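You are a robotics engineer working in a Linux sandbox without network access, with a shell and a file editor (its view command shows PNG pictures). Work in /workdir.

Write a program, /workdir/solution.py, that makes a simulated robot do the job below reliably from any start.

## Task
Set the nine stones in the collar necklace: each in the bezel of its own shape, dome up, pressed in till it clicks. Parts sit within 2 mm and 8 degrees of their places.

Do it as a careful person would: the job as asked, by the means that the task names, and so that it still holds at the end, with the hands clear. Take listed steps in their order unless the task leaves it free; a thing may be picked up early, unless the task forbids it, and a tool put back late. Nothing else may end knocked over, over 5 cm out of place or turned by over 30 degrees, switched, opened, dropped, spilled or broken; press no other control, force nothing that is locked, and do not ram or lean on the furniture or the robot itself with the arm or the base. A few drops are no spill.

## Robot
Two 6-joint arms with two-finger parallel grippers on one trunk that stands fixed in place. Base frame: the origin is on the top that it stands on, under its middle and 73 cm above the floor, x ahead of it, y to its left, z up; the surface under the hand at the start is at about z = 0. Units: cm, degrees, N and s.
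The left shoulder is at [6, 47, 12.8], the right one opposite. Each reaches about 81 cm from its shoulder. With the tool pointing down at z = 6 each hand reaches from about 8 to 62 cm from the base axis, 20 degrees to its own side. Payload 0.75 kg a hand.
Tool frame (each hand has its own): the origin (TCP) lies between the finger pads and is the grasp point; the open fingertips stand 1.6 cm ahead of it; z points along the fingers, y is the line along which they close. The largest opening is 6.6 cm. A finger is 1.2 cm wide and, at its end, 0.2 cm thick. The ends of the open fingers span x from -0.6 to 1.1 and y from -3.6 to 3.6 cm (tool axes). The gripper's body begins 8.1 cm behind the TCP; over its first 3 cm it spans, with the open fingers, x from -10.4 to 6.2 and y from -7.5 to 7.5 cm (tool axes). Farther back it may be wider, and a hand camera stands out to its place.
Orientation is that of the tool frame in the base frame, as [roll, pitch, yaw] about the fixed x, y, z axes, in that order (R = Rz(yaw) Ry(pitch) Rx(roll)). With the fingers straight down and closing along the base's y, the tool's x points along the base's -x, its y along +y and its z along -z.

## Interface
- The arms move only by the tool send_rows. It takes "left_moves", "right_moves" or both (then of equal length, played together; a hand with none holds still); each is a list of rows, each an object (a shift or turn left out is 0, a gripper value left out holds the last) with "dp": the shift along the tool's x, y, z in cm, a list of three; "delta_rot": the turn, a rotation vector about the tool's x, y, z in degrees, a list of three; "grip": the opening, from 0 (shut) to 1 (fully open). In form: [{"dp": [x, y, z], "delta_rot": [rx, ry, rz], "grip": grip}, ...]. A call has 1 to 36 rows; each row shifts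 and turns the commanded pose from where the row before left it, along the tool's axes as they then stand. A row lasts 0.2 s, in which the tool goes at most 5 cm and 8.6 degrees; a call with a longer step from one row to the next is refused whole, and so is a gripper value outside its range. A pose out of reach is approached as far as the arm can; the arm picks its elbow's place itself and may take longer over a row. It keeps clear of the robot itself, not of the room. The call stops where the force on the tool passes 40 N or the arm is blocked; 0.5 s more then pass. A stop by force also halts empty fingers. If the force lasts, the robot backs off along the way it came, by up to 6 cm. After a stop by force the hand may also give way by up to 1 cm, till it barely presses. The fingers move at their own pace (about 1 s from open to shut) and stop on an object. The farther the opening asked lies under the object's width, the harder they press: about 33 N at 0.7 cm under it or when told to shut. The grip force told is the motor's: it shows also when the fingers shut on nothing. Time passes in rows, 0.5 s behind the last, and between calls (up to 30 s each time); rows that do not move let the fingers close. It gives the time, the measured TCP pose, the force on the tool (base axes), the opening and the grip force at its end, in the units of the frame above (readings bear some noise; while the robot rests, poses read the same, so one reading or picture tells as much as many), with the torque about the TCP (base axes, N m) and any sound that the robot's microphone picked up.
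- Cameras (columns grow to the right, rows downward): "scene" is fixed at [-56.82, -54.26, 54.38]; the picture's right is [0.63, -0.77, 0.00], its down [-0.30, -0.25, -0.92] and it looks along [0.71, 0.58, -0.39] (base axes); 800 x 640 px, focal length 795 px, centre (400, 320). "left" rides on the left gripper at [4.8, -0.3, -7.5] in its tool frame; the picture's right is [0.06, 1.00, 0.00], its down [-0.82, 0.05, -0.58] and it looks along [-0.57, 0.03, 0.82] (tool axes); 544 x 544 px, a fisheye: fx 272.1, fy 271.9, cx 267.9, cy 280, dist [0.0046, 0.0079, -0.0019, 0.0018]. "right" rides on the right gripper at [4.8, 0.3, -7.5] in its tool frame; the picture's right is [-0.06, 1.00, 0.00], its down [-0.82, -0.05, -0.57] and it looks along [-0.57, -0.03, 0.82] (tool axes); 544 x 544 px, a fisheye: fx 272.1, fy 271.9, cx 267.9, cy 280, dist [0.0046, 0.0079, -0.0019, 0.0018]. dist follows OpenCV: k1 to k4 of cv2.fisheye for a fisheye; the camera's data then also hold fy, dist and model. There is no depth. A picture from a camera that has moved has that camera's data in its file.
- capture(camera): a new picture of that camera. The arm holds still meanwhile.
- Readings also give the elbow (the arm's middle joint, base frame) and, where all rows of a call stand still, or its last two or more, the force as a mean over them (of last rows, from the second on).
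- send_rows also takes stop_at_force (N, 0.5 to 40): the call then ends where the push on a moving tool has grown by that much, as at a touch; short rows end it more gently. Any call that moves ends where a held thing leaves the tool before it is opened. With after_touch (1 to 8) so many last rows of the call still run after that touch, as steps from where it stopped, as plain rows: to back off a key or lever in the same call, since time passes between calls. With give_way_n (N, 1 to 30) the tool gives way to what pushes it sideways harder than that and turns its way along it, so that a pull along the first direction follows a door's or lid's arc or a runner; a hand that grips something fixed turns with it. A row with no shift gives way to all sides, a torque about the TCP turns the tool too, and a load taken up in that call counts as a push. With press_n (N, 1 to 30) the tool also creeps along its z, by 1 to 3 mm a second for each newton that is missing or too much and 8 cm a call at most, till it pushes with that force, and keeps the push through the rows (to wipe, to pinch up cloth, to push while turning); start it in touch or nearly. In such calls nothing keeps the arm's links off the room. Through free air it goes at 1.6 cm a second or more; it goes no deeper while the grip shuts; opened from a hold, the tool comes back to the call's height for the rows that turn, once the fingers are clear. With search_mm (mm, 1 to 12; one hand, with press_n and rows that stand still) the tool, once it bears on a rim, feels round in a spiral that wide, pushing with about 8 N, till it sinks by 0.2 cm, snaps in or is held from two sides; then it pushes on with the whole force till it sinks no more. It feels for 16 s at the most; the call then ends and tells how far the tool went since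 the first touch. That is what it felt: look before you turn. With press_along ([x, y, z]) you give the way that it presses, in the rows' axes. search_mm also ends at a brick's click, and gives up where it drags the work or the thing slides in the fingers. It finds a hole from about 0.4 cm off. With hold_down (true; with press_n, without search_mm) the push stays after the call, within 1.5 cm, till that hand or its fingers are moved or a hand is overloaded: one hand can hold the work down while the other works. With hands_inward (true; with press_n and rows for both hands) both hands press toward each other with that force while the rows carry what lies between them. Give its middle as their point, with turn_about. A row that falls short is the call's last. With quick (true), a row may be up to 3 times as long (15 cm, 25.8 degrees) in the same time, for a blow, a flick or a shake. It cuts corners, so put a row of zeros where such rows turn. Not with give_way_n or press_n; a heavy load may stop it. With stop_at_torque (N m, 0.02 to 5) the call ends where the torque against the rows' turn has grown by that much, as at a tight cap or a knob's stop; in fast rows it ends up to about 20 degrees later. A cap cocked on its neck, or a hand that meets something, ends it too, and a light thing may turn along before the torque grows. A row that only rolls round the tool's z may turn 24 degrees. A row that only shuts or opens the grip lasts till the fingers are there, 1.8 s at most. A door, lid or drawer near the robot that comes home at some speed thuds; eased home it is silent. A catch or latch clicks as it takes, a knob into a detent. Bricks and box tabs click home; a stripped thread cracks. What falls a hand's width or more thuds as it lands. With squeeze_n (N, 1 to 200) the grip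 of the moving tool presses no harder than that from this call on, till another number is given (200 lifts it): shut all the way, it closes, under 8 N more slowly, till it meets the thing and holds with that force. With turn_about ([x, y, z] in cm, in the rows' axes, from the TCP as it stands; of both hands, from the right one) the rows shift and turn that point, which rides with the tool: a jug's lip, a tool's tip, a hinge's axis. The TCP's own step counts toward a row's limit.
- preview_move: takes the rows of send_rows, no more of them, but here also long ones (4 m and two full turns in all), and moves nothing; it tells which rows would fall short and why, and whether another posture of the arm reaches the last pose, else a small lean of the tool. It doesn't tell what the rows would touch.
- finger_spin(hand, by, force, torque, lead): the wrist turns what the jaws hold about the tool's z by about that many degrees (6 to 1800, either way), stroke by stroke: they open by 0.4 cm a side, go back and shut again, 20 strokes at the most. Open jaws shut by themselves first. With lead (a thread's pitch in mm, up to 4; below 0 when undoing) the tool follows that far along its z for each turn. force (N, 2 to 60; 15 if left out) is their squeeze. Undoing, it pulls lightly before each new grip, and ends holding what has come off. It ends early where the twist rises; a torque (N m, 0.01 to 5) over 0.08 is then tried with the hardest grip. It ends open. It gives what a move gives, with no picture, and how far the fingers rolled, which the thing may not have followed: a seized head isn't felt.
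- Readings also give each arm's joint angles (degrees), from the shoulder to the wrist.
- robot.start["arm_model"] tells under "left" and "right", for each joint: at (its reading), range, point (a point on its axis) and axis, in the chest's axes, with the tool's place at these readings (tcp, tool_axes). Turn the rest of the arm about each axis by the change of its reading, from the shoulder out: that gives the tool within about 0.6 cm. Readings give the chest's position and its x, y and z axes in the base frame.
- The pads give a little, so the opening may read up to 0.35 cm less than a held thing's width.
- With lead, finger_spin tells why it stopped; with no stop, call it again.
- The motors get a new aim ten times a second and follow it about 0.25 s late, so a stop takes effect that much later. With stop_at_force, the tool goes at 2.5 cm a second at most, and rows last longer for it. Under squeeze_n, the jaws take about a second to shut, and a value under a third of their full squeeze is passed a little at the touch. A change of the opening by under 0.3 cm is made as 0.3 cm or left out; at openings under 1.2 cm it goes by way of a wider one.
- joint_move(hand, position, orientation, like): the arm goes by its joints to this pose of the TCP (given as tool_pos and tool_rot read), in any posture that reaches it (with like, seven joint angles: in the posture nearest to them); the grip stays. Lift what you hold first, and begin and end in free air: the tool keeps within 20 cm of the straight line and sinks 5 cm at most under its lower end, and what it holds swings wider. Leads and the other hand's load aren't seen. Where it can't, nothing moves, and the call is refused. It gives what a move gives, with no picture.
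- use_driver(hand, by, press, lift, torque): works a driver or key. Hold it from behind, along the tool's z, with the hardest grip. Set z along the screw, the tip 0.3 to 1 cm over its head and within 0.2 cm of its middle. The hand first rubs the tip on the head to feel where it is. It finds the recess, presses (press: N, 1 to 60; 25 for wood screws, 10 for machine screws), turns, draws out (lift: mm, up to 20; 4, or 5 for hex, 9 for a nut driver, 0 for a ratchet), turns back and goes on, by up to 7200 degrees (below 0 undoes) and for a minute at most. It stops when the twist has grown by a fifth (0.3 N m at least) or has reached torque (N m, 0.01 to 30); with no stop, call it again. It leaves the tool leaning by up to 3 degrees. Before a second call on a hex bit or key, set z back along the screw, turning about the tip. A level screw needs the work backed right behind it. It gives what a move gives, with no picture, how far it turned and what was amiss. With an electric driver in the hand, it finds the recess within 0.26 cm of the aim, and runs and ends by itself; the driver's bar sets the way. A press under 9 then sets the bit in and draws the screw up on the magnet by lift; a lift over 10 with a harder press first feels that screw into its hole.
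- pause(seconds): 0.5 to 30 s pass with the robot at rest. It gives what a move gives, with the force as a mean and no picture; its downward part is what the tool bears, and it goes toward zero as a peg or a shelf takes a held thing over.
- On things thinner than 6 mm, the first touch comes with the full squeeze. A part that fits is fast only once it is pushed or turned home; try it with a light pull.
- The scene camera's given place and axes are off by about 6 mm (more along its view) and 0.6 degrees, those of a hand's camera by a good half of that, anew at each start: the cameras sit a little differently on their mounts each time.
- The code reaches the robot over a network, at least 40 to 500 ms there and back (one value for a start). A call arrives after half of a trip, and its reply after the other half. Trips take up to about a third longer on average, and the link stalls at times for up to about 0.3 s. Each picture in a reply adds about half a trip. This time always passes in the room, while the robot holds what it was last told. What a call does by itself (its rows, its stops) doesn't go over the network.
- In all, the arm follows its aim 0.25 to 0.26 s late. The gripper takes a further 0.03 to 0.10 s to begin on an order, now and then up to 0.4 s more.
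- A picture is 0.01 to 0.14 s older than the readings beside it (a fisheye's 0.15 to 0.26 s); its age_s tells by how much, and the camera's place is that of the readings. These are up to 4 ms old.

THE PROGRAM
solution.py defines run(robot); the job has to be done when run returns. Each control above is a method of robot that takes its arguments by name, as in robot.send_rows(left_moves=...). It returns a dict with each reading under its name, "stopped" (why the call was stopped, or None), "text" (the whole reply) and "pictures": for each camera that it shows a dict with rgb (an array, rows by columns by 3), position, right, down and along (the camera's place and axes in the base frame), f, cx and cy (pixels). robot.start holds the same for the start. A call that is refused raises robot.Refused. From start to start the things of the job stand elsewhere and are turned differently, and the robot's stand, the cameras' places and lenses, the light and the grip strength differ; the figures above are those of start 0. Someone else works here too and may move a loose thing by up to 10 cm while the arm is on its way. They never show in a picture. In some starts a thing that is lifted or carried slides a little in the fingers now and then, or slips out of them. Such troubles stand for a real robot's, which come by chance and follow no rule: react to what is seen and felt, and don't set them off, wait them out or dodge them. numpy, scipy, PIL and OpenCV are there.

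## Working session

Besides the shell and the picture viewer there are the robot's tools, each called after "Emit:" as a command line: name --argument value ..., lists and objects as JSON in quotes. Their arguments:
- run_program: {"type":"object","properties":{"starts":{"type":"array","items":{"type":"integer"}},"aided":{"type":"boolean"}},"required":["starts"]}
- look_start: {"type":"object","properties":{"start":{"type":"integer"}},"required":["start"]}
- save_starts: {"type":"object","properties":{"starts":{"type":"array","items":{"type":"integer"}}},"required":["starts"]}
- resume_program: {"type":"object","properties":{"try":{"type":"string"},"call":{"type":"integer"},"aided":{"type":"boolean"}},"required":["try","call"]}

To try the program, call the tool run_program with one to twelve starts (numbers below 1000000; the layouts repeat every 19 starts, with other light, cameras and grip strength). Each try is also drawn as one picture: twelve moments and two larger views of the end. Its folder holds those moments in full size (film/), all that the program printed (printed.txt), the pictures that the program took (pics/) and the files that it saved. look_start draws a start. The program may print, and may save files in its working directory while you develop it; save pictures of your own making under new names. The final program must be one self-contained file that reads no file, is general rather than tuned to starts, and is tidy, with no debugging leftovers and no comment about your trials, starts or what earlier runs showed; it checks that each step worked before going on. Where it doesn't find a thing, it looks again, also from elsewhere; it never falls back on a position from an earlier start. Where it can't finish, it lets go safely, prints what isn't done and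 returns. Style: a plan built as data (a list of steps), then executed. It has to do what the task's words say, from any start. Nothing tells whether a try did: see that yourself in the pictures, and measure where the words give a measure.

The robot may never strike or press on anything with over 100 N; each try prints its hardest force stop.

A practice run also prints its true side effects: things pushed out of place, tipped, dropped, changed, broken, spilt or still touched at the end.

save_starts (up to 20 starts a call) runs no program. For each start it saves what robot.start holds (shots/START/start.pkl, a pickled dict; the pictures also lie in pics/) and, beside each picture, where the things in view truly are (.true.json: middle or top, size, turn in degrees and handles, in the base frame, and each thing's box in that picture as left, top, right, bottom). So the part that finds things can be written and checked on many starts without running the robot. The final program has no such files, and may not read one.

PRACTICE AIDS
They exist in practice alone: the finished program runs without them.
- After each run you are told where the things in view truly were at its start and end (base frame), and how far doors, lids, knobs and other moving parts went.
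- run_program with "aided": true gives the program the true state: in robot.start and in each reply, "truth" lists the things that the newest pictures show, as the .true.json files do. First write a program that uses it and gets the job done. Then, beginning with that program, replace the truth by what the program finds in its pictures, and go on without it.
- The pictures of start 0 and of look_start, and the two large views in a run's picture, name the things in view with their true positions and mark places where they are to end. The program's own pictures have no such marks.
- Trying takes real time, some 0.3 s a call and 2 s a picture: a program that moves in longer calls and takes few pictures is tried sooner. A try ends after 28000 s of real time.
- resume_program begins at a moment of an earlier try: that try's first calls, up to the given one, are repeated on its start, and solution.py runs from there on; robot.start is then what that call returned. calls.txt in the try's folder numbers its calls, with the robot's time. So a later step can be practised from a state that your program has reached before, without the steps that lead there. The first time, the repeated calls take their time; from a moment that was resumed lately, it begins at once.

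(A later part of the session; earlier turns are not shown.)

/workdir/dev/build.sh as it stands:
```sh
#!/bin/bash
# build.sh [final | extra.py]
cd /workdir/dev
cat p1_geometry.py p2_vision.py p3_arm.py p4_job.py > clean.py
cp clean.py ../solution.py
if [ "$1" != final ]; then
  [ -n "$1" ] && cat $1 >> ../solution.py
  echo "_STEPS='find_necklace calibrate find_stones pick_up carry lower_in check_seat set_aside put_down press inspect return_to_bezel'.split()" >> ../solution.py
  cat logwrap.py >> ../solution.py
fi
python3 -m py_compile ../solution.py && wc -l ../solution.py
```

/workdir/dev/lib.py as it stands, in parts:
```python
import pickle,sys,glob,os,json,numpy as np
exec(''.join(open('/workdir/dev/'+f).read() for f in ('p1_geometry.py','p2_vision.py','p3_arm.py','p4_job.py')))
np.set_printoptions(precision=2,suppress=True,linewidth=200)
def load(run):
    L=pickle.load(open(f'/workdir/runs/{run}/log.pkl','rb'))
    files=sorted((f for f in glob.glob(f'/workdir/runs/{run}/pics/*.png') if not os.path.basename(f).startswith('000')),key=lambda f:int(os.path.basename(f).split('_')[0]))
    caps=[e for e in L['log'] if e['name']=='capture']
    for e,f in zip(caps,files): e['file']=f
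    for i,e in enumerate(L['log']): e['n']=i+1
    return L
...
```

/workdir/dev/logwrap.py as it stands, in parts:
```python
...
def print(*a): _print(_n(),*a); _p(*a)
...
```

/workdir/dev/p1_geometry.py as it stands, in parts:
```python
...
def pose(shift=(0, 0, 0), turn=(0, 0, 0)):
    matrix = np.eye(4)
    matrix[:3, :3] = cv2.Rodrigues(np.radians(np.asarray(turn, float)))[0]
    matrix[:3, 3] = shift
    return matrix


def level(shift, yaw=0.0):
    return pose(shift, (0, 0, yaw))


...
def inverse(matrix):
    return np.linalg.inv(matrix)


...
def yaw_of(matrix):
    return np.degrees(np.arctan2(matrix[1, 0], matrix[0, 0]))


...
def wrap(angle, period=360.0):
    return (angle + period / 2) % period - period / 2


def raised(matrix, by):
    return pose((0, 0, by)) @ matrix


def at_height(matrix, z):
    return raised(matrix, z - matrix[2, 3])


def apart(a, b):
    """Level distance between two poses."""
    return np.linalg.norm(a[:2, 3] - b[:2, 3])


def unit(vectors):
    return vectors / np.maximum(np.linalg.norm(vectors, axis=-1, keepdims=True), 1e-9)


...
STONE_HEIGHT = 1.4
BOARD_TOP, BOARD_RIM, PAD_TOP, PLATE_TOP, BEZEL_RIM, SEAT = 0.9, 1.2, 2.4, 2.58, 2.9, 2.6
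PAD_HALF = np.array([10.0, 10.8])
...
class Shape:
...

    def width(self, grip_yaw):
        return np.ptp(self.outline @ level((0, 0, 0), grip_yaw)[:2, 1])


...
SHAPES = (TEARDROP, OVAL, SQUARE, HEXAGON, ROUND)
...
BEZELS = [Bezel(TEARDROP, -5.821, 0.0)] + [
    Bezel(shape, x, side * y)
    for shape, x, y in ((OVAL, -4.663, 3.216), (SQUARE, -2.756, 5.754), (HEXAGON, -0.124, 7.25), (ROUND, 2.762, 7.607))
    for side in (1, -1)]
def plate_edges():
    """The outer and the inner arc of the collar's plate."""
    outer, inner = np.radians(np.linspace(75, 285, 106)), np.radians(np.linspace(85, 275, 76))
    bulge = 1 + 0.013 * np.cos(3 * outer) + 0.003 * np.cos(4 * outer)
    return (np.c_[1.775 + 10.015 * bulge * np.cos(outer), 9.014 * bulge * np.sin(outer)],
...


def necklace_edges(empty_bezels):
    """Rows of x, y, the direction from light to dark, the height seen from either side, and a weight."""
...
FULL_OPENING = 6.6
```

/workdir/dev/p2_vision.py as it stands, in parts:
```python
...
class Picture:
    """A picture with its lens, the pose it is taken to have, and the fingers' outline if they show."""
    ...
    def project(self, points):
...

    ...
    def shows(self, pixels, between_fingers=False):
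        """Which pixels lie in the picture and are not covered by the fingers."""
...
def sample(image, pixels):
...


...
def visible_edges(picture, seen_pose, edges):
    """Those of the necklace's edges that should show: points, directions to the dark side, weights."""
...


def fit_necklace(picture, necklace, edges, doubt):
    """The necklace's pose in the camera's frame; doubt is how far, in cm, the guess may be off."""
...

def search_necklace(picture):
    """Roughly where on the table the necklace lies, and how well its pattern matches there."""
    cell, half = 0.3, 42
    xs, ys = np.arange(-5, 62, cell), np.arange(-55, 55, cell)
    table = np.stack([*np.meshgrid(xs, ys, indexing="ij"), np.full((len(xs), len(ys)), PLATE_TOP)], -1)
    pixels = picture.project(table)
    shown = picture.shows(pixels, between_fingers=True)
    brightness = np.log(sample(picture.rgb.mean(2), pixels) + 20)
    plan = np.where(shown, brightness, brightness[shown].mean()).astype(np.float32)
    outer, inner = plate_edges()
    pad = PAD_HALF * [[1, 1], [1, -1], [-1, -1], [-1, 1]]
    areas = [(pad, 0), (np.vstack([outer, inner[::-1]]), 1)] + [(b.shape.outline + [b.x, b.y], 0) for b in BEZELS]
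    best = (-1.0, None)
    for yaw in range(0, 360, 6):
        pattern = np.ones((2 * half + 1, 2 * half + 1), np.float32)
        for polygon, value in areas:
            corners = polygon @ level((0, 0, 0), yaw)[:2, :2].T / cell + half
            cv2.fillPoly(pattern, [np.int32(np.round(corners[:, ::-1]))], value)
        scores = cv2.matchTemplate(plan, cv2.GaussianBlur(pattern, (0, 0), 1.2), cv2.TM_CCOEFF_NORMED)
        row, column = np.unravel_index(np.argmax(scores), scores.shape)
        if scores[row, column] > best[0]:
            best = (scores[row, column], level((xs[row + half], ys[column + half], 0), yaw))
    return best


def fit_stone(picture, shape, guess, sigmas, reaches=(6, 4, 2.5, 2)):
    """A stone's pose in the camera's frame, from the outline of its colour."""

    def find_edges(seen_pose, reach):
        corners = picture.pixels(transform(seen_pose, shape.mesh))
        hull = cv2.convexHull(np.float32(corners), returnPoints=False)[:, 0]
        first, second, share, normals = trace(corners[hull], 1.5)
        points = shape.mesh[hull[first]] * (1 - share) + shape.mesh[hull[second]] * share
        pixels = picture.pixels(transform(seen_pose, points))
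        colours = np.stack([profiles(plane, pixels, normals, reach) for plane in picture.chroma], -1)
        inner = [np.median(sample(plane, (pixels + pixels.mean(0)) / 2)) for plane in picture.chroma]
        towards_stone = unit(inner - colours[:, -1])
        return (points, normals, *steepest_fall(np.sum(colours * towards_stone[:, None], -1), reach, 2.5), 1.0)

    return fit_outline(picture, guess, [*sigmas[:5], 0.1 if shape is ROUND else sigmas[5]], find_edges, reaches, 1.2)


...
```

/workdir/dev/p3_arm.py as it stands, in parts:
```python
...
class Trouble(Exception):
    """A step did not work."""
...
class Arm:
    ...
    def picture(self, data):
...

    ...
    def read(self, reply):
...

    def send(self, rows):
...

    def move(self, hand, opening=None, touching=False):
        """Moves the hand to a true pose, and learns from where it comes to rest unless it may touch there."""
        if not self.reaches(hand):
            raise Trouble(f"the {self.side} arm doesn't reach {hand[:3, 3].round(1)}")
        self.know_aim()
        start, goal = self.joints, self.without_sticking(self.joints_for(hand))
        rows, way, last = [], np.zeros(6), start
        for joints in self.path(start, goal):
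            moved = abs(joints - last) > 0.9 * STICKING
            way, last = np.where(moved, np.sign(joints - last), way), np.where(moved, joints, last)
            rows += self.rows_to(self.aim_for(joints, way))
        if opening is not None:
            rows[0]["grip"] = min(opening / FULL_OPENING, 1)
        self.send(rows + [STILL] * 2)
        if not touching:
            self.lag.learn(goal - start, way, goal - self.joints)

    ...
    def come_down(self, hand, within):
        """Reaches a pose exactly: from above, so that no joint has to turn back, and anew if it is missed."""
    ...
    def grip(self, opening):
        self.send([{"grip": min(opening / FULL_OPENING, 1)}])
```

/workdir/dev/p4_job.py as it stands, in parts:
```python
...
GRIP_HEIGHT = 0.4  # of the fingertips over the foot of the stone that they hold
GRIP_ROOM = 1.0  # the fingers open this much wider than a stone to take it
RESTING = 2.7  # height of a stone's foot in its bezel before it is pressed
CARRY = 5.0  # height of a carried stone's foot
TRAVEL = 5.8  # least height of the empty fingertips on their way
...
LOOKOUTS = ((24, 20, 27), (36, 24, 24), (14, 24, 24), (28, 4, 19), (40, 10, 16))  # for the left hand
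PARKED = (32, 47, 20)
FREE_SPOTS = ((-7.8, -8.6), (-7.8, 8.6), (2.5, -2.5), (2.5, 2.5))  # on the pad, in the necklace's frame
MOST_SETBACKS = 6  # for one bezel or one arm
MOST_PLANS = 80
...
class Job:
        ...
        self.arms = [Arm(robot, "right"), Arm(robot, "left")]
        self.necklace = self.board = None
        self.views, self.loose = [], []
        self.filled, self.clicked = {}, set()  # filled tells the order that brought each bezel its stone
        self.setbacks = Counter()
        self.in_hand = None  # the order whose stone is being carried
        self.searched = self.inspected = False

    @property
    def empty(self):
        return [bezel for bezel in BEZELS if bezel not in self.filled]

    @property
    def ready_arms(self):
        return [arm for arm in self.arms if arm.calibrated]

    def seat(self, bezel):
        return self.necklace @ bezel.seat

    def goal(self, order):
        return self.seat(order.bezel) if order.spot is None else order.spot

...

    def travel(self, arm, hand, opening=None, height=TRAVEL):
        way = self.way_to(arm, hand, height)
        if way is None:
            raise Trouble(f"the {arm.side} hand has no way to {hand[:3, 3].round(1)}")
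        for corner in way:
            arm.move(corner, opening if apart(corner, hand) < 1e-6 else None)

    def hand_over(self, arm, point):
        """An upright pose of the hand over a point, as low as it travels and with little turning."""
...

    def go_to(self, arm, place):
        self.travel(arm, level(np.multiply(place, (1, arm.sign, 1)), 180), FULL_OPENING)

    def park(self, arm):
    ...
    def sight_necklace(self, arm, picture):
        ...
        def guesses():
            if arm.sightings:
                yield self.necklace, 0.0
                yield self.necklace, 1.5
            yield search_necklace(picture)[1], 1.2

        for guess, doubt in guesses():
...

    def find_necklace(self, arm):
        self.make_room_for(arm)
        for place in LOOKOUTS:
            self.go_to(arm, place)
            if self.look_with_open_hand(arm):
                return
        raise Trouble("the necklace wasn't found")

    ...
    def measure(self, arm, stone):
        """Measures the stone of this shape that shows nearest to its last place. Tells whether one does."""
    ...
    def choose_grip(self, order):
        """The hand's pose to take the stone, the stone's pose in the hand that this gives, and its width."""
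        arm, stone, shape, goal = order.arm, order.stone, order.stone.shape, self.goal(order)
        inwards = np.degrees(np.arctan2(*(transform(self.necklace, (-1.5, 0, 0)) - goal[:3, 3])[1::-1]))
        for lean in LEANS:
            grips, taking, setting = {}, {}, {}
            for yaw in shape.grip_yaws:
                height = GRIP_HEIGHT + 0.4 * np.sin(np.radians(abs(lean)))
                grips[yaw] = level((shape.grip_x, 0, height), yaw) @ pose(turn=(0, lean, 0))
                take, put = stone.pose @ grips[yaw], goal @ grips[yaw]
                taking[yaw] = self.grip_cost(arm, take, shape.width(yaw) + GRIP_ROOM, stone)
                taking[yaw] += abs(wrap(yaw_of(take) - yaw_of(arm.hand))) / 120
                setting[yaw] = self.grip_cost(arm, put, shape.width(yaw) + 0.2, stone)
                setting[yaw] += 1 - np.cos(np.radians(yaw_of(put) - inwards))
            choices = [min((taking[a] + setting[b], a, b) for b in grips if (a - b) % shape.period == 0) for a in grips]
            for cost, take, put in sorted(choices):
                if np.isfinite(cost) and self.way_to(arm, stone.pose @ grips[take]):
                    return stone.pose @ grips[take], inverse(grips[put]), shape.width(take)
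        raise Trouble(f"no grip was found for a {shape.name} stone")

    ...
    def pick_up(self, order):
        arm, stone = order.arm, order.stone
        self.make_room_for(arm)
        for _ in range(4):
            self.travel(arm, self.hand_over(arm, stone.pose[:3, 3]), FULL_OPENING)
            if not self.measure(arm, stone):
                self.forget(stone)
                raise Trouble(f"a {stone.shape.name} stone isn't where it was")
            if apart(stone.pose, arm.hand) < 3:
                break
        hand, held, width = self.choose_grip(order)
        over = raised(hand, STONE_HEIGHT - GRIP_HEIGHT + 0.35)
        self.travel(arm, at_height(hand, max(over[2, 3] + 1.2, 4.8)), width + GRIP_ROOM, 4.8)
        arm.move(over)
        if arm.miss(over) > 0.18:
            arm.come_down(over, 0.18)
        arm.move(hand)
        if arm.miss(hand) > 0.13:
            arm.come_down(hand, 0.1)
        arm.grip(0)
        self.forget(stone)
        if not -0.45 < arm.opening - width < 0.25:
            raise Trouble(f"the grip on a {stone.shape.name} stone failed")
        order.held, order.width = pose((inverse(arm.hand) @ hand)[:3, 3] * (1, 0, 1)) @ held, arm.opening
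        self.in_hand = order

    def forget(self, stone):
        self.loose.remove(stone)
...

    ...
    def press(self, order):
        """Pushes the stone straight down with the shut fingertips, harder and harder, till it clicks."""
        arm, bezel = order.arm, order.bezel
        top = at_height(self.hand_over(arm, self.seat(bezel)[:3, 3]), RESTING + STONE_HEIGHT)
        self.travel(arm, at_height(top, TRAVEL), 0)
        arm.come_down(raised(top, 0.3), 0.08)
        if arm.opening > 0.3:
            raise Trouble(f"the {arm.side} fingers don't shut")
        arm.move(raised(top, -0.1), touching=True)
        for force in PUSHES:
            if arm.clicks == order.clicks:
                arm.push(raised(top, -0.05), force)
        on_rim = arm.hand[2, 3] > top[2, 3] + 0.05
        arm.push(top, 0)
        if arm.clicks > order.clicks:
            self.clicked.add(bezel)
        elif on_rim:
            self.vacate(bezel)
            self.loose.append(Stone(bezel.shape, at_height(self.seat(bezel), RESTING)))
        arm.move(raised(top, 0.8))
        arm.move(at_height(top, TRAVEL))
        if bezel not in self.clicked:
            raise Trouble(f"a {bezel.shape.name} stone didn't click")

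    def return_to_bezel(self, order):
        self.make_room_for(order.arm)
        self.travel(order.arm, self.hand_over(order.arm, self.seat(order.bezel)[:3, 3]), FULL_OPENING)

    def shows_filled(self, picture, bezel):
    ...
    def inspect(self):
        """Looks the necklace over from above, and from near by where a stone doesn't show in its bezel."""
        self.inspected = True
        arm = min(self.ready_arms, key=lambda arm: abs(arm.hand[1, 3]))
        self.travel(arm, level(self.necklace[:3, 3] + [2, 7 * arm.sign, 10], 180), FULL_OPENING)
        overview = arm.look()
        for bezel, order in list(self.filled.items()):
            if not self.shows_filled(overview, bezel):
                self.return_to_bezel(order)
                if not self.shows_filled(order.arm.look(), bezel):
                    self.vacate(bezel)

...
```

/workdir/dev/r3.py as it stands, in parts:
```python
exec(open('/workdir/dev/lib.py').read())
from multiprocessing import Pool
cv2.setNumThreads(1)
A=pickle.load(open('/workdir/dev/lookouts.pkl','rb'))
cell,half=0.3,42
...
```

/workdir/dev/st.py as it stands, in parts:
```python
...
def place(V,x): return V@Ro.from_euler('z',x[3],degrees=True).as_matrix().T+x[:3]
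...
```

```bash
cd /workdir/dev; mkdir -p old/v17; cp p1_geometry.py p2_vision.py p3_arm.py p4_job.py old/v17/; python3 - <<'E'
s=open('p2_vision.py').read()
a=s.index("def search_necklace(picture):"); b=s.index("def fit_stone(")
s=s[:a]+'''def search_necklace(picture):
    """The likeliest rough poses of the necklace: a light collar on a pad that is darker and duller than all else."""
    cell, half, yaws = 0.3, 42, range(0, 360, 6)
    xs, ys = np.arange(-5, 62, cell), np.arange(-55, 55, cell)
    table = np.stack([*np.meshgrid(xs, ys, indexing="ij"), np.full((len(xs), len(ys)), PLATE_TOP)], -1)
    pixels = picture.project(table)
    shown = picture.shows(pixels, between_fingers=True)
    vividness = np.log(sample(picture.rgb.mean(2) + 2 * np.linalg.norm(picture.chroma, axis=0), pixels) + 20)
    plan = np.where(shown, vividness, vividness[shown].mean()).astype(np.float32)
    outer, inner = plate_edges()
    pad = PAD_HALF * [[1, 1], [1, -1], [-1, -1], [-1, 1]]
    areas = [(pad, 0), (np.vstack([outer, inner[::-1]]), 1)] + [(b.shape.outline + [b.x, b.y], 0) for b in BEZELS]
    scores = []
    for yaw in yaws:
        pattern = np.ones((2 * half + 1, 2 * half + 1), np.float32)
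        for polygon, value in areas:
            corners = polygon @ level((0, 0, 0), yaw)[:2, :2].T / cell + half
            cv2.fillPoly(pattern, [np.int32(np.round(corners[:, ::-1]))], value)
        scores.append(cv2.matchTemplate(plan, cv2.GaussianBlur(pattern, (0, 0), 1.2), cv2.TM_CCOEFF_NORMED))
    scores = np.array(scores)
    peaks = np.argwhere(scores == ndimage.maximum_filter(scores, (9, 31, 31), mode=("wrap", "nearest", "nearest")))
    best = sorted(peaks, key=lambda peak: -scores[tuple(peak)])[:4]
    return [level((xs[row + half], ys[column + half], 0), yaws[turn]) for turn, row, column in best]


'''+s[b:]
open('p2_vision.py','w').write(s)
s=open('p4_job.py').read()
s=s.replace("            yield search_necklace(picture)[1], 1.2\n","            yield from ((guess, 1.2) for guess in search_necklace(picture))\n")
open('p4_job.py','w').write(s)
E
cat > r4.py <<'E'
exec(open('/workdir/dev/lib.py').read())
from multiprocessing import Pool
import time
cv2.setNumThreads(1)
A=pickle.load(open('/workdir/dev/lookouts.pkl','rb'))
def one(a):
    run,n,tag,s,d,cam,mount,op,N=a
    P=Picture(d,cam,mount,op); edges=necklace_edges(BEZELS)
    vis=len(visible_edges(P,inverse(cam)@N,edges)[0])
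    t=time.time(); G=search_necklace(P); t1=time.time()-t
    out=[]
    for g in G:
        f=fit_necklace(P,g,edges,1.2); seen=P.camera@f.pose
        out.append((round(f.match,2),f.points,round(apart(seen,N),1),round(wrap(yaw_of(seen)-yaw_of(N)))))
    return run,n,s,vis,out,round(t1,1),round(time.time()-t,1)
B=[a for a in A if a[2]=='find_necklace']
with Pool(2) as p: O=p.map(one,B)
for o in O:
    good=[x for x in o[4] if x[2]<5 and abs(x[3])<8]; bad=[x for x in o[4] if not(x[2]<5 and abs(x[3])<8)]
    if o[4][0][0]<0.8 or any(x[0]>0.45 for x in bad): print(str(o).replace('np.float64',''))
print(len(O),np.mean([o[6] for o in O]))
E
time python3 r4.py
```

```text
('015_start4', 18, 'right', 634, [((0.95), 633, (1.3), -8), (0.0, 35, (48.3), -166), ((0.3), 631, (2.0), -94), ((0.28), 627, (1.7), 83)], 0.3, 2.3)
('016_start16', 21, 'right', 124, [((0.14), 380, (9.4), 143), ((0.13), 396, (6.4), 20), ((0.24), 170, (4.8), -82), ((0.12), 360, (10.4), -131)], 0.5, 2.3)
('017_start103', 21, 'right', 115, [(0.0, 0, (29.6), -148), (0.0, 0, (26.2), 134), (0.0, 0, (24.4), 38), (0.0, 1, (25.9), -46)], 0.4, 1.0)
('017_start103', 24, 'right', 588, [((0.79), 574, (2.7), 0), ((0.28), 494, (5.6), 177), ((0.28), 497, (2.5), 86), ((0.03), 475, (56.7), -152)], 0.4, 2.5)
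('017_start103', 30, 'right', 53, [(0.0, 0, (31.2), -154), (0.0, 38, (23.4), -40), (0.0, 20, (24.5), 56), (0.0, 0, (46.8), 20)], 0.4, 0.9)
('017_start103', 36, 'right', 108, [(0.0, 0, (27.5), -142), (0.0, 0, (25.9), 134), (0.0, 0, (27.4), -160), (0.0, 0, (24.5), 38)], 0.5, 1.1)
('017_start103', 39, 'right', 584, [((0.77), 571, (2.7), 0), ((0.21), 528, (3.0), -178), ((0.28), 484, (2.7), 85), ((0.24), 421, (5.2), -83)], 0.4, 2.7)
73 2.3328767123287673
real	1m34.229s
user	2m49.104s
sys	0m0.907s
```

```bash
cd /workdir; n=$(grep -n "blocked" runs/017_start103/trace.txt | head -1 | cut -d: -f1); sed -n "$((n-8)),$((n+60))p" runs/017_start103/trace.txt | cut -c1-260; grep -c preview runs/01[567]*/trace.txt | tr '\n' ' '
```

```text
   #293 t=493 l touch [17.82  6.31  4.  ] -1 err [ 0.04  0.01  0.09  0.12 -0.04  0.06] F [ 0.6 -0.5  4.2] w 0.0
   #294 t=495 l push 8 err [ 0.05  0.01 -0.   -0.08 -0.04  0.15] F [ 0.52 -1.45 15.03]
   #295 TEXT ['heard: snap'] None
   #295 t=497 l push 20 err [ 0.04  0.07 -0.09  0.03 -0.03 -0.15] F [ 1.34 -3.88 23.35]
   #296 t=499 l push 0 err [-0.03  0.04 -0.1   0.02  0.17  0.05] F [ 0.98 -1.52 -0.34]
   #297 t=501 l move [17.82  6.31  4.9 ] -1 err [-0.13  0.03 -0.09  0.03  0.16 -0.12] F [ 0.1 -0.8 -4.2] w 0.0
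   #298 t=503 l move [17.82  6.31  5.8 ] -1 err [ 0.01 -0.06 -0.12  0.03  0.14  0.01] F [-0.4 -0.7 -4.4] w 0.0
#298 t=503 STEP pick_up  square left [13.   34.38  0.9 ] bezel 3
   #301 TEXT ["stopped in row 12 (left hand): the arm was blocked (arm near the robot's body); the commanded pose is now the measured one"] stopped in row 12 (left hand): the arm was blocked (arm near the robot's body); the commanded pose is now the measured o
Setback: the left arm didn't finish its move (stopped in row 12 (left hand): the arm was blocked (arm near the robot's body); the commanded pose is now the measured one).
#301 t=507 STEP pick_up  square left [13.   34.38  0.9 ] bezel 3
   #303 preview left hand would fall short: row 1 (row 1: the arm would meet the robot's body; short by 1.4 cm and 0.0 degrees; no clear
   #304 preview left hand would fall short: row 3 (row 3: the arm would meet the robot's body; short by 2.8 cm and 0.0 degrees; no clear
   #305 preview left hand would fall short: row 5 (row 5: the arm would meet the robot's body; short by 2.6 cm and 0.0 degrees; no clear
   #306 preview left hand would fall short: row 2 (row 2: the arm would meet the robot's body; short by 1.5 cm and 7.0 degrees; no clear
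   #307 preview left hand would fall short: row 4 (row 4: the arm would meet the robot's body; short by 2.0 cm and 0.0 degrees; no clear
   #308 preview left hand would fall short: row 6 (row 6: the arm would meet the robot's body; short by 2.3 cm and 0.0 degrees; no clear
   #309 preview left hand would fall short: row 2 (row 2: the arm would meet the robot's body; short by 1.4 cm and 7.0 degrees; no clear
   #310 preview left hand would fall short: row 4 (row 4: the arm would meet the robot's body; short by 2.7 cm and 0.0 degrees; no clear
   #311 preview left hand would fall short: row 6 (row 6: the arm would meet the robot's body; short by 2.9 cm and 0.0 degrees; no clear
   #312 preview left hand would fall short: row 2 (row 2: the arm would meet the robot's body; short by 1.1 cm and 12.0 degrees; no clea
   #313 preview left hand would fall short: row 4 (row 4: the arm would meet the robot's body; short by 0.9 cm and 0.0 degrees; no clear
   #314 preview left hand would fall short: row 6 (row 6: the arm would meet the robot's body; short by 0.5 cm and 0.0 degrees; no clear
   #315 preview left hand would fall short: row 2 (row 2: the arm would meet the robot's body; short by 1.1 cm and 13.0 degrees; no clea
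   #316 preview left hand would fall short: row 4 (row 4: the arm would meet the robot's body; short by 2.8 cm and 0.0 degrees; no clear
   #317 preview left hand would fall short: row 6 (row 6: the arm would meet the robot's body; short by 2.8 cm and 0.0 degrees; no clear
   #318 preview left hand would fall short: row 3 (row 3: the arm would meet the robot's body; short by 1.1 cm and 21.0 degrees; no clea
   #319 preview left hand would fall short: row 5 (row 5: the arm would meet the robot's body; short by 2.4 cm and 0.0 degrees; no clear
   #320 preview left hand would fall short: row 7 (row 7: the arm would meet the robot's body; short by 2.1 cm and 0.0 degrees; no clear
   #321 preview left hand would fall short: row 2, 3 (row 2: the arm would meet the robot's body; short by 0.3 cm and 8.0 degrees; no cl
   #322 preview left hand would fall short: row 5 (row 5: the arm would meet the robot's body; short by 0.4 cm and 0.0 degrees; no clear
   #323 preview left hand would fall short: row 7 (row 7: the arm would meet the robot's body; short by 1.1 cm and 0.0 degrees; no clear
   #326 t=523 l move [13.   34.38  5.8 ] 74 err [ 0.12  0.    0.   -0.24 -0.05 -0.27] F [ 0.7 -5.1  0.4] w 6.6
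   #327 t=523 measure_stone square match 0.79 [13.05 34.02  0.9   0.    0.   43.42]
   #328 preview left hand would fall short: row 2, 3 (row 2: the arm would meet the robot's body; short by 0.2 cm and 17.0 degrees; no c
   #329 preview left hand would fall short: row 5 (row 5: the arm would meet the robot's body; short by 6.0 cm and 0.0 degrees; no clear
   #330 preview left hand would fall short: row 6 (row 6: the arm would meet the robot's body; short by 5.9 cm and 0.0 degrees; no clear
   #331 preview left hand would fall short: row 4 (row 4: the arm would meet the robot's body; short by 1.3 cm and 0.0 degrees; no clear
   #332 preview left hand would fall short: row 6 (row 6: the arm would meet the robot's body; short by 0.8 cm and 0.0 degrees; no clear
   #333 preview left hand would fall short: row 7 (row 7: the arm would meet the robot's body; short by 1.1 cm and 0.0 degrees; no clear
   #334 preview left hand would fall short: row 4, 5, 6, 7, 8 (row 4: the arm would meet the robot's body; short by 0.0 cm and 4.0 degre
   #335 preview left hand would fall short: row 10 (row 10: the arm would meet the robot's body; short by 5.7 cm and 0.0 degrees; no cle
   #336 preview left hand would fall short: row 11 (row 11: the arm would meet the robot's body; short by 5.7 cm and 0.0 degrees; no cle
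   #337 preview left hand would fall short: row 2, 3, 4, 5, 6, 7 (row 2: the arm would meet the robot's body; short by 0.1 cm and 15.0 d
   #338 preview left hand would fall short: row 9 (row 9: the arm would meet the robot's body; short by 2.1 cm and 0.0 degrees; no clear
   #339 preview left hand would fall short: row 10 (row 10: the arm would meet the robot's body; short by 2.3 cm and 0.0 degrees; no cle
   #340 preview left hand would fall short: row 1, 2, 3 (row 1: the arm would meet the robot's body; short by 0.1 cm and 4.0 degrees; no
   #341 preview left hand would fall short: row 5 (row 5: the arm would meet the robot's body; short by 6.2 cm and 0.0 degrees; no clear
   #342 preview left hand would fall short: row 6 (row 6: the arm would meet the robot's body; short by 6.4 cm and 0.0 degrees; no clear
   #343 preview left hand would fall short: row 4 (row 4: the arm would meet the robot's body; short by 3.3 cm and 0.0 degrees; no clear
   #344 preview left hand would fall short: row 6 (row 6: the arm would meet the robot's body; short by 3.2 cm and 0.0 degrees; no clear
   #345 preview left hand would fall short: row 7 (row 7: the arm would meet the robot's body; short by 3.3 cm and 0.0 degrees; no clear
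   #346 preview left hand would fall short: row 4, 5, 6, 7, 8 (row 4: the arm would meet the robot's body; short by 0.0 cm and 6.0 degre
   #347 preview left hand would fall short: row 10 (row 10: the arm would meet the robot's body; short by 5.6 cm and 0.0 degrees; no cle
   #348 preview left hand would fall short: row 11 (row 11: the arm would meet the robot's body; short by 5.6 cm and 0.0 degrees; no cle
   #349 preview left hand would fall short: row 2, 3, 4, 5, 6, 7 (row 2: the arm would meet the robot's body; short by 0.0 cm and 13.0 d
   #351 preview left hand would fall short: row 2, 3, 4, 5, 6 (row 2: the arm would meet the robot's body; short by 0.2 cm and 14.0 degr
   #353 t=538 l move [13.12 34.38  8.8 ] 74 err [-0.04 -0.01 -0.16 -0.04  0.07  0.04] F [ 1.3  0.9 -3.9] w 6.6
   #354 t=544 l move [13.05 34.02  8.8 ] -47 err [-0.1   0.05 -0.07  0.4   0.07  0.2 ] F [-3.7  2.8 -1.9] w 2.79
   #355 t=546 l move [13.05 34.02  4.8 ] -47 err [-0.02  0.05  0.13  0.27  0.1   0.23] F [-0.5 -0.4  2.7] w 2.79
   #356 t=548 l move [13.05 34.02  2.75] -47 err [-0.04  0.07  0.01  0.37  0.17  0.02] F [ 0.3 -0.7  2.4] w 2.79
   #357 t=550 l move [13.05 34.02  1.4 ] -47 err [-0.01  0.12 -0.06 -0.02  0.17 -0.09] F [-1.6 -0.8  3.2] w 2.79
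   #358 t=551 l grip 0.00 moved [-0.01  0.02 -0.03] w 1.67 32.7
    held [  0.22   0.    -0.37   0.   -15.     0.  ]
#358 t=551 STEP carry  square left [13.05 34.02  0.9 ] bezel 3
   #360 t=554 l move [13.03 34.16  5.4 ] -47 err [-0.05 -0.02  0.08  0.17  0.07 -0.2 ] F [ 1.4  0.9 -3.5] w 1.67
   #361 t=557 l move [19.48 15.3   5.41] 1 err [-0.32 -0.15 -0.03 -0.32 -0.03 -0.86] F [-2.3  4.2 -0.5] w 1.67
   #362 t=557 fit_stone square match 0.82 vs guess [-0.11  0.06  0.01  1.53 -0.26 -1.15] world [19.17 15.21  4.98  1.21 -0.3  -1.21]
   #362 t=557 l calib pts 239 match 0.94 pred miss [ 0.01  0.   -0.01 -0.02  0.01  0.34]
runs/017_start100/trace.txt:0 runs/017_start101/trace.txt:0 runs/017_start102/trace.txt:0 runs/017_start103/trace.txt:44 runs/017_start104/trace.txt:0 runs/017_start105/trace.txt:0 runs/017_start106/trace.txt:0 runs/017_start107/trace.txt:0 runs/017_start108/trace.txt:0 runs/017_start109/trace.txt:0 runs/017_start110/trace.txt:0 runs/017_start112/trace.txt:14 
```

```bash
cd /workdir/dev; cat > r5.py <<'E'
exec(open('/workdir/dev/lib.py').read())
L=load('017_start103')
for n in (298,299,300,301,302,303,304,306,325,326,328,352):
    e=L['log'][n-1]
    print(n,e['name'],e['out']['text'][:900] if e['name']=='preview_move' else (e['out']['left_tool_pos'],e['out']['left_tool_rot'],e['out']['left_joint angles'],e['out']['left_wrist_force'],e['out'].get('left_elbow')))
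    if n in(300,301,302): print('   ',e['args'] if 'left_moves' not in e['args'] else [np.round(r.get('dp',0),1).tolist()+np.round(r.get('delta_rot',[0]),0).tolist()+[r.get('grip')] for r in e['args']['left_moves']])
print(L['start']['arm_model']['left'])
E
python3 r5.py; grep -i -n "force stop\|blocked\|side" ../runs/017_start103/printed.txt | head; sed -n 295,310p ../runs/017_start103/calls.txt | cut -c1-250
```

```text
298 send_rows ([17.08, 5.88, 7.4], [178.4, 0.6, -0.4], [74.4, 17.5, 0.0, 96.6, 1.1, 64.5, -106.5], [-0.4, -0.7, -4.4], [9.9, 32.8, 39.61])
299 preview_move every row is in reach
300 preview_move every row is in reach
    [[-1.9, -6.1, 0.6, 1.0, -0.0, 0.0, None], [-1.8, -13.5, -0.2, 0.0, 0.0, -0.0, None], [-1.6, -9.4, -0.2, 0.0, 0.0, -0.0, None]]
301 send_rows ([13.34, 31.41, 7.44], [178.4, 0.1, 0.2], [63.9, -29.4, 0.0, 148.2, 0.9, 59.8, -116.4], [-0.2, 4.4, -0.8], [1.79, 55.59, 41.9])
    [[-0.3, -1.4, 0.4, 1.0, -0.0, 0.0, 1.0], [-0.3, -2.1, 0.0, 0.0, 0.0, -0.0, None], [-0.5, -3.1, 0.0, 0.0, 0.0, -0.0, None], [-0.5, -3.1, 0.0, 0.0, 0.0, -0.0, None], [-0.5, -3.1, 0.0, 0.0, 0.0, -0.0, None], [-0.5, -3.1, -0.0, 0.0, 0.0, -0.0, None], [-0.5, -3.1, -0.0, 0.0, 0.0, -0.0, None], [-0.5, -3.1, -0.0, 0.0, 0.0, -0.0, None], [-0.5, -3.1, -0.0, 0.0, 0.0, -0.0, None], [-0.3, -2.1, -0.0, 0.0, 0.0, -0.0, None], [-0.2, -1.0, -0.0, 0.0, 0.0, -0.0, None], [0, 0, 0, 0, None], [0, 0, 0, 0, None]]
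302 joint_move ([13.35, 31.32, 7.46], [178.3, 0.1, 0.2], [64.0, -29.3, 0.0, 148.2, 0.9, 59.7, -116.4], [1.6, -1.8, 0.1], [1.79, 55.48, 41.9])
    {'hand': 'left', 'position': [13.456202722495078, 31.13500060397611, 7.756279262989533], 'orientation': [177.72215376119303, -0.155648642406458, 0.19395884037594385], 'like': [63.95233336518721, -29.447817810961975, 0.0, 148.2423235269308, 0.8651544670012187, 59.78398660165729, -116.31089515529226]}
303 preview_move left hand would fall short: row 1 (row 1: the arm would meet the robot's body; short by 1.4 cm and 0.0 degrees; no clear posture reaches the last pose from here)
304 preview_move left hand would fall short: row 3 (row 3: the arm would meet the robot's body; short by 2.8 cm and 0.0 degrees; no clear posture reaches the last pose from here)
306 preview_move left hand would fall short: row 2 (row 2: the arm would meet the robot's body; short by 1.5 cm and 7.0 degrees; no clear posture reaches the last pose from here)
325 preview_move every row is in reach
326 send_rows ([12.92, 33.7, 7.24], [179.8, 2.0, 74.9], [60.9, -34.9, 0.0, 151.9, 1.5, 61.4, -44.9], [0.7, -5.1, 0.4], [0.01, 57.72, 40.81])
328 preview_move left hand would fall short: row 2, 3 (row 2: the arm would meet the robot's body; short by 0.2 cm and 17.0 degrees; no clear posture reaches the last pose from here; it does with the tool turned by [30.0, 0.0, 0.0] degrees about the base axes)
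352 preview_move every row is in reach
{'at': [49.91, 5.92, 0.0, 77.05, 0.04, 98.19, 49.61], 'range': [[-175.0, 175.0], [-104.0, 70.0], [0.0, 0.0], [2.0, 178.0], [-175.0, 175.0], [-105.0, 126.0], [-175.0, 175.0]], 'point': [[6.0, 47.0, -4.8], [6.0, 47.0, 0.0], [6.0, 47.0, 0.0], [11.81, 40.1, 29.23], [24.59, 24.91, 31.68], [30.98, 17.32, 32.9], [30.84, 17.48, 22.43]], 'axis': [[0.0, 0.0, -1.0], [0.7651, 0.6439, 0.0], [0.0, 0.0, 0.0], [0.7651, 0.6439, 0.0], [-0.6391, 0.7593, -0.1223], [0.7651, 0.6439, -0.0008], [0.0137, -0.0151, 0.9998]], 'slides': [False, False, False, False, False, False, False], 'tcp': [30.71, 17.62, 12.93], 'tool_axes': [[-0.9999, 0.0046, 0.013], [0.0048, 0.9999, 0.015], [-0.0129, 0.0151, -0.9998]]}
2:#301 t=507 Setback: the left arm didn't finish its move (stopped in row 12 (left hand): the arm was blocked (arm near the robot's body); the commanded pose is now the measured one).
295 497.3 s send_rows
296 499.4 s send_rows
297 501.2 s send_rows
298 503.0 s send_rows
299 503.6 s preview_move
300 504.1 s preview_move
301 507.2 s send_rows
302 508.5 s joint_move
303 508.9 s preview_move
304 509.4 s preview_move
305 509.8 s preview_move
306 510.3 s preview_move
307 510.8 s preview_move
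308 511.2 s preview_move
309 511.7 s preview_move
310 512.1 s preview_move
```

```bash
cd /workdir; cp solution.py dev/solution_dev_keep.py; cat > solution.py <<'E'
def run(robot):
    rows=[{"dp":[-1.9,-6.1,0.6],"delta_rot":[1.0,0,0]},{"dp":[-1.8,-13.5,-0.2]},{"dp":[-1.6,-9.4,-0.2]}]
    print('shut', robot.preview_move(left_moves=rows)["text"])
    print('grip in rows', robot.preview_move(left_moves=[dict(r,grip=1.0) for r in rows])["text"])
    for g in (0.3,0.5,0.7,1.0):
        robot.send_rows(left_moves=[{"grip":g}])
        print('open',g, robot.preview_move(left_moves=rows)["text"])
    print('open, shut in rows', robot.preview_move(left_moves=[dict(r,grip=0.0) for r in rows])["text"])
E
```

```text
(no output)
```

Emit:
resume_program --try "017_start103" --call 298

```text
start 103: the program ran to its end; ended at 512 s after 11 calls; force stops 0; side effects: none; picture: runs/018_start103/film.png
truly, at the start (base frame, cm): teardrop stone middle [22.5, -12.0, 1.6], turned -55.0 degrees; oval stone middle [20.9, 30.8, 1.6], turned 38.0 degrees; oval stone middle [17.4, -4.4, 1.6], turned -178.0 degrees; square stone middle [27.9, -10.3, 1.6], turned -65.0 degrees; square stone middle [13.4, 34.1, 1.6], turned -137.0 degrees; hexagonal stone middle [26.6, 24.5, 1.6], turned 174.0 degrees; hexagonal stone middle [28.1, -5.1, 1.6], turned -23.0 degrees; round stone middle [31.5, 24.0, 1.6], turned 13.0 degrees; round stone middle [15.0, -12.5, 1.6], turned -90.0 degrees; collar necklace middle [22.5, 9.5, 1.9], turned -90.0 degrees; grey bead board middle [22.5, 9.5, 0.6], turned -90.0 degrees
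truly, at the end (base frame, cm): teardrop stone middle [16.7, 9.5, 3.3], turned -90.0 degrees; oval stone middle [17.8, 12.7, 3.3], turned -89.0 degrees; oval stone middle [17.8, 6.3, 3.3], turned 90.0 degrees; square stone middle [19.7, 3.8, 3.3], turned -89.0 degrees; square stone middle [13.4, 34.1, 1.6], turned -137.0 degrees; hexagonal stone middle [26.6, 24.5, 1.6], turned 174.0 degrees; hexagonal stone middle [22.4, 2.3, 3.3], turned 150.0 degrees; round stone middle [31.5, 24.0, 1.6], turned 13.0 degrees; round stone middle [25.2, 1.9, 3.3], turned -74.0 degrees; collar necklace middle [22.5, 9.5, 1.9], turned -90.0 degrees; grey bead board middle [22.5, 9.5, 0.6], turned -90.0 degrees
shut every row is in reach
grip in rows every row is in reach
open 0.3 every row is in reach
open 0.5 every row is in reach
open 0.7 left hand would fall short: row 3 (row 3: the arm would meet the robot's body; short by 0.8 cm and 0.0 degrees; no clear posture reaches the last pose from here; it does with the tool turned by [30.0, 0.0, 0.0] degrees about the base axes)
open 1.0 left hand would fall short: row 3 (row 3: the arm would meet the robot's body; short by 1.7 cm and 0.0 degrees; no clear posture reaches the last pose from here)
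open, shut in rows left hand would fall short: row 3 (row 3: the arm would meet the robot's body; short by 1.7 cm and 0.0 degrees; no clear posture reaches the last pose from here)
```

```bash
cd /workdir/dev; python3 - <<'E'
def edit(f,pairs):
    s=open(f).read()
    for a,b in pairs:
        assert s.count(a)==1,(f,a,s.count(a))
        s=s.replace(a,b)
    open(f,'w').write(s)
edit('p1_geometry.py',[("""    def width(self, grip_yaw):
        return np.ptp(self.outline @ level((0, 0, 0), grip_yaw)[:2, 1])
""","""    @property
    def width(self):
        \"\"\"Between the fingers that hold it.\"\"\"
        return np.ptp(self.outline @ level((0, 0, 0), self.grip_yaws[0])[:2, 1])
""")])
edit('p3_arm.py',[("def move(self, hand, opening=None, touching=False):","def move(self, hand, touching=False):"),
("""        if opening is not None:
            rows[0]["grip"] = min(opening / FULL_OPENING, 1)
""",""),
("""        \"\"\"Whether the hand can go through these poses, and a little nearer to the robot, without meeting it.\"\"\"""",
"""        \"\"\"Whether the hand, as wide as it is now, can go through these poses and keep clear of the robot.\"\"\""""),
("""        self.send([{"grip": min(opening / FULL_OPENING, 1)}])
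""","""        self.send([{"grip": min(opening / FULL_OPENING, 1)}])

    def open(self):
        if self.opening < FULL_OPENING - 0.3:
            self.grip(FULL_OPENING)
""")])
edit('p4_job.py',[("def travel(self, arm, hand, opening=None, height=TRAVEL):","def travel(self, arm, hand, height=TRAVEL):"),
("arm.move(corner, opening if apart(corner, hand) < 1e-6 else None)","arm.move(corner)"),
("""    def go_to(self, arm, place):
        self.travel(arm, level(np.multiply(place, (1, arm.sign, 1)), 180), FULL_OPENING)
""","""    def hover(self, arm, place):
        \"\"\"Brings the open hand over a place, or beside it where that is too near the arm's shoulder.\"\"\"
        shoulder = arm.pivots[0, :2]
        outwards = place[:2, 3] - shoulder
        arm.open()
        self.travel(arm, self.hand_over(arm, shoulder + unit(outwards) * max(np.linalg.norm(outwards), SHOULDER_ROOM)))

    def go_to(self, arm, place):
        arm.open()
        self.travel(arm, level(np.multiply(place, (1, arm.sign, 1)), 180))
"""),
("""PARKED = (32, 47, 20)
""","""PARKED = (32, 47, 20)
SHOULDER_ROOM = 17.0  # the open hand needs this much
"""),
("""The hand's pose to take the stone, the stone's pose in the hand that this gives, and its width.""","""The hand's pose to take the stone, and the stone's pose in the hand that this gives."""),
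("shape.width(yaw) + GRIP_ROOM","shape.width + GRIP_ROOM"),("shape.width(yaw) + 0.2","shape.width + 0.2"),
("inverse(grips[put]), shape.width(take)","inverse(grips[put])"),
("""            self.travel(arm, self.hand_over(arm, stone.pose[:3, 3]), FULL_OPENING)
            if not self.measure(arm, stone):
                self.forget(stone)
                raise Trouble(f"a {stone.shape.name} stone isn't where it was")
            if apart(stone.pose, arm.hand) < 3:
                break
        hand, held, width = self.choose_grip(order)
""","""            expected = stone.pose
            self.hover(arm, expected)
            if not self.measure(arm, stone):
                self.forget(stone)
                raise Trouble(f"a {stone.shape.name} stone isn't where it was")
            if apart(stone.pose, expected) < 3:
                break
        arm.grip(stone.shape.width + GRIP_ROOM)
        hand, held = self.choose_grip(order)
"""),
("4.8)), width + GRIP_ROOM, 4.8)","4.8)), height=4.8)"),
("arm.opening - width < 0.25","arm.opening - stone.shape.width < 0.25"),
("""        top = at_height(self.hand_over(arm, self.seat(bezel)[:3, 3]), RESTING + STONE_HEIGHT)
        self.travel(arm, at_height(top, TRAVEL), 0)
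        arm.come_down(raised(top, 0.3), 0.08)
        if arm.opening > 0.3:
            raise Trouble(f"the {arm.side} fingers don't shut")
""","""        arm.grip(0)
        if arm.opening > 0.3:
            raise Trouble(f"the {arm.side} fingers don't shut")
        top = at_height(self.hand_over(arm, self.seat(bezel)[:3, 3]), RESTING + STONE_HEIGHT)
        self.travel(arm, at_height(top, TRAVEL))
        arm.come_down(raised(top, 0.3), 0.08)
"""),
("        self.travel(order.arm, self.hand_over(order.arm, self.seat(order.bezel)[:3, 3]), FULL_OPENING)\n","        self.hover(order.arm, self.seat(order.bezel))\n"),
("""        self.travel(arm, level(self.necklace[:3, 3] + [2, 7 * arm.sign, 10], 180), FULL_OPENING)
""","""        arm.open()
        self.travel(arm, level(self.necklace[:3, 3] + [2, 7 * arm.sign, 10], 180))
"""),
])
E
python3 - <<'E'
exec(open('/workdir/dev/lib.py').read())
for s in SHAPES: print(s.name,s.width,[round(float(np.ptp(s.outline @ level((0, 0, 0), y)[:2, 1])),2) for y in s.grip_yaws][:6])
E
grep -n "FULL_OPENING" p4_job.py
```

```text
teardrop 2.608507299106135 [2.61, 2.61]
oval 1.8 [1.8, 1.8]
square 1.8000000000000003 [1.8, 1.8, 1.8, 1.8]
hexagonal 1.9000000000000001 [1.9, 1.9, 1.9, 1.9, 1.9, 1.9]
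round 1.7 [1.7, 1.7, 1.7, 1.7, 1.7, 1.7]
```

```bash
cd /workdir/dev; cat > x6.py <<'E'


# ---- development: drops injected to exercise the recovery
_carry=Job.carry; _count=[0]
def _dropping(self,order):
    _count[0]+=1
    share={1:0.15,3:0.6,6:0.85,9:0.4}.get(_count[0])
    if share is not None:
        arm=order.arm; goal=at_height(self.goal(order),CARRY)@inverse(order.held)
        mid=at_height(arm.hand,goal[2,3]); mid[:2,3]+=share*(goal[:2,3]-mid[:2,3])
        self.travel(arm,mid,height=CARRY+GRIP_HEIGHT)
        arm.send([{"grip":(arm.opening+0.8)/6.6,"dp":[0.5,0,0]},{"dp":[1.5,0,0]},{"dp":[1.5,0,0]}])
        arm.aim=None
        print('INJECTED drop',order.stone.shape.name,mid[:3,3])
        raise Trouble('injected drop')
    _carry(self,order)
Job.carry=_dropping
E
./build.sh x6.py
```

```text
1426 ../solution.py
```

Emit:
run_program --starts '[8,18,2]'

```text
start 8: the program ran to its end; ended at 636 s after 505 calls; force stops 0; side effects: none; picture: runs/019_start8/film.png
truly, at the start (base frame, cm): teardrop stone middle [22.5, -12.0, 1.6], turned -55.0 degrees; oval stone middle [20.9, 30.8, 1.6], turned 38.0 degrees; oval stone middle [17.4, -4.4, 1.6], turned -178.0 degrees; square stone middle [27.9, -10.3, 1.6], turned -65.0 degrees; square stone middle [13.4, 34.1, 1.6], turned -137.0 degrees; hexagonal stone middle [26.6, 24.5, 1.6], turned 174.0 degrees; hexagonal stone middle [28.1, -5.1, 1.6], turned -23.0 degrees; round stone middle [31.5, 24.0, 1.6], turned 13.0 degrees; round stone middle [15.0, -12.5, 1.6], turned -90.0 degrees; collar necklace middle [22.5, 9.5, 1.9], turned -90.0 degrees; grey bead board middle [22.5, 9.5, 0.6], turned -90.0 degrees
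truly, at the end (base frame, cm): teardrop stone middle [16.7, 9.5, 3.3], turned -87.0 degrees; oval stone middle [17.8, 12.7, 3.3], turned -90.0 degrees; oval stone middle [17.8, 6.3, 3.3], turned 91.0 degrees; square stone middle [19.7, 3.8, 3.3], turned 90.0 degrees; square stone middle [19.7, 15.2, 3.3], turned 0.0 degrees; hexagonal stone middle [22.4, 16.7, 3.3], turned 151.0 degrees; hexagonal stone middle [21.9, -3.3, 1.9], turned -172.0 degrees; round stone middle [25.2, 17.1, 3.3], turned -1.0 degrees; round stone middle [25.2, 1.9, 3.3], turned -148.0 degrees; collar necklace middle [22.5, 9.5, 1.9], turned -90.0 degrees; grey bead board middle [22.5, 9.5, 0.6], turned -90.0 degrees
#39 t=57 INJECTED drop square [26.55 -8.32  5.29]
#39 t=57 Setback: injected drop.
#108 t=142 INJECTED drop hexagonal [24.61 -0.81  5.29]
#108 t=142 Setback: injected drop.
#119 t=157 Setback: a hexagonal stone isn't where it was.
#126 t=164 Setback: a hexagonal stone isn't where it was.
#133 t=172 Setback: a hexagonal stone isn't where it was.
#140 t=179 Setback: a hexagonal stone isn't where it was.
#147 t=186 Setback: a hexagonal stone isn't where it was.
#230 t=292 INJECTED drop teardrop [15.8   7.97  5.44]
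#230 t=292 Setback: injected drop.
#267 t=338 INJECTED drop teardrop [16.02  9.31  5.07]
#267 t=338 Setback: injected drop.
#505 t=636 Not done: a hexagonal bezel; it is empty.
#505 t=636 8 of 9 stones are set.
#505 t=636 wall 1109 in pictures 451 n 54 in moves 630 clock 635.9

start 18: the program ran to its end; ended at 972 s after 722 calls; force stops 1, the hardest at 47 N; side effects: none; picture: runs/019_start18/film.png
truly, at the start (base frame, cm): teardrop stone middle [26.6, -16.5, 1.6], turned -63.0 degrees; oval stone middle [22.1, 18.0, 1.6], turned -164.0 degrees; oval stone middle [19.5, -10.2, 1.6], turned -155.0 degrees; square stone middle [24.6, -11.5, 1.6], turned -169.0 degrees; square stone middle [20.3, 25.4, 1.6], turned -41.0 degrees; hexagonal stone middle [15.8, 22.5, 1.6], turned -17.0 degrees; hexagonal stone middle [30.3, -10.9, 1.6], turned 20.0 degrees; round stone middle [28.0, 24.6, 1.6], turned -125.0 degrees; round stone middle [13.8, -8.9, 1.6], turned 156.0 degrees; collar necklace middle [22.5, 4.5, 1.9], turned -90.0 degrees; grey bead board middle [22.5, 4.5, 0.6], turned -90.0 degrees
truly, at the end (base frame, cm): teardrop stone middle [16.8, 4.7, 3.3], turned -91.0 degrees; oval stone middle [17.9, 7.9, 3.3], turned 90.0 degrees; oval stone middle [17.9, 1.4, 3.3], turned -92.0 degrees; square stone middle [19.8, -1.0, 3.3], turned -89.0 degrees; square stone middle [19.8, 10.4, 3.3], turned -180.0 degrees; hexagonal stone middle [22.4, 11.9, 3.3], turned -30.0 degrees; hexagonal stone middle [15.1, -4.3, 3.4], turned 149.0 degrees; round stone middle [25.3, 12.3, 3.3], turned -141.0 degrees; round stone middle [25.3, -2.9, 3.3], turned -105.0 degrees
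#39 t=61 INJECTED drop teardrop [ 23.94 -12.98   5.35]
#39 t=61 Setback: injected drop.
#67 t=107 Setback: the right hand didn't get to [ 24.  -12.4   1.3].
#75 t=114 Setback: a teardrop stone isn't where it was.
#106 t=165 Setback: the right hand didn't get to [ 24.  -12.1   1.3].
#178 t=257 INJECTED drop oval [18.23 -2.46  5.33]
#178 t=257 Setback: injected drop.
#232 t=335 Setback: a oval stone didn't click.
#251 t=360 Setback: a oval stone didn't click.
#270 t=384 Setback: a oval stone didn't click.
#289 t=408 Setback: a oval stone didn't click.
#308 t=432 Setback: a oval stone didn't click.
#364 t=508 INJECTED drop hexagonal [23.17 -3.32  5.46]
#364 t=508 Setback: injected drop.
#392 t=548 Setback: the right hand didn't get to [21.4 -6.6  1.3].
#393 t=548 Setback: the right arm didn't finish its move (stopped in row 1 (right hand): the force on the tool passed its limit at 47 N (the readings are from after the stop); the commanded pose is now the measured one).
#402 t=556 Setback: a hexagonal stone isn't where it was.
#438 t=606 Setback: a hexagonal stone doesn't show in the fingers.
#458 t=629 Setback: a hexagonal stone isn't where it was.
#481 t=659 Setback: a hexagonal stone has left the fingers.
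#511 t=694 INJECTED drop round [17.92 -5.82  5.32]
#511 t=694 Setback: injected drop.
#722 t=972 Not done: a oval bezel; its stone hasn't clicked.
#722 t=972 Not done: a hexagonal bezel; it is empty.
#722 t=972 7 of 9 stones are set.
#722 t=972 wall 1447 in pictures 435 n 55 in moves 983 clock 972.1

start 2: the program ran to its end; ended at 562 s after 447 calls; force stops 0; side effects: none; picture: runs/019_start2/film.png
truly, at the start (base frame, cm): teardrop stone middle [22.5, -17.0, 1.6], turned -55.0 degrees; oval stone middle [31.1, 24.6, 1.6], turned -63.0 degrees; oval stone middle [16.8, -14.0, 1.6], turned 174.0 degrees; square stone middle [31.5, -12.9, 1.6], turned -113.0 degrees; square stone middle [18.6, 34.3, 0.7], turned 47.0 degrees; hexagonal stone middle [25.5, 26.0, 1.6], turned -80.0 degrees; hexagonal stone middle [21.1, -12.0, 1.6], turned 24.0 degrees; round stone middle [26.5, 22.3, 1.6], turned 176.0 degrees; round stone middle [15.0, -17.5, 1.6], turned -90.0 degrees; collar necklace middle [22.5, 4.5, 1.9], turned -90.0 degrees; grey bead board middle [22.5, 4.5, 0.6], turned -90.0 degrees
truly, at the end (base frame, cm): teardrop stone middle [16.7, 4.5, 3.3], turned -91.0 degrees; oval stone middle [17.8, 7.7, 3.3], turned 89.0 degrees; oval stone middle [17.8, 1.3, 3.3], turned -91.0 degrees; square stone middle [19.7, -1.2, 3.3], turned 1.0 degrees; square stone middle [19.7, 10.2, 3.3], turned 90.0 degrees; hexagonal stone middle [22.4, 11.7, 3.3], turned -150.0 degrees; hexagonal stone middle [21.2, -8.6, 1.9], turned 138.0 degrees; round stone middle [25.2, 12.1, 3.3], turned 160.0 degrees; round stone middle [25.2, -3.1, 3.3], turned -153.0 degrees
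#37 t=55 Setback: the right arm didn't finish its move (stopped in row 6 (right hand): the held thing left the tool; the commanded pose is now the measured one).
#94 t=132 INJECTED drop oval [16.37 -4.15  5.44]
#94 t=132 Setback: injected drop.
#189 t=252 INJECTED drop hexagonal [21.13 -3.69  5.28]
#189 t=252 Setback: injected drop.
#202 t=268 Setback: a hexagonal stone isn't where it was.
#209 t=274 Setback: a hexagonal stone isn't where it was.
#216 t=281 Setback: a hexagonal stone isn't where it was.
#223 t=288 Setback: a hexagonal stone isn't where it was.
#230 t=295 Setback: a hexagonal stone isn't where it was.
#327 t=417 INJECTED drop square [19.35 25.33  5.4 ]
#327 t=417 Setback: injected drop.
#447 t=562 Not done: a hexagonal bezel; it is empty.
#447 t=562 8 of 9 stones are set.
#447 t=562 wall 993 in pictures 397 n 49 in moves 574 clock 561.6
```

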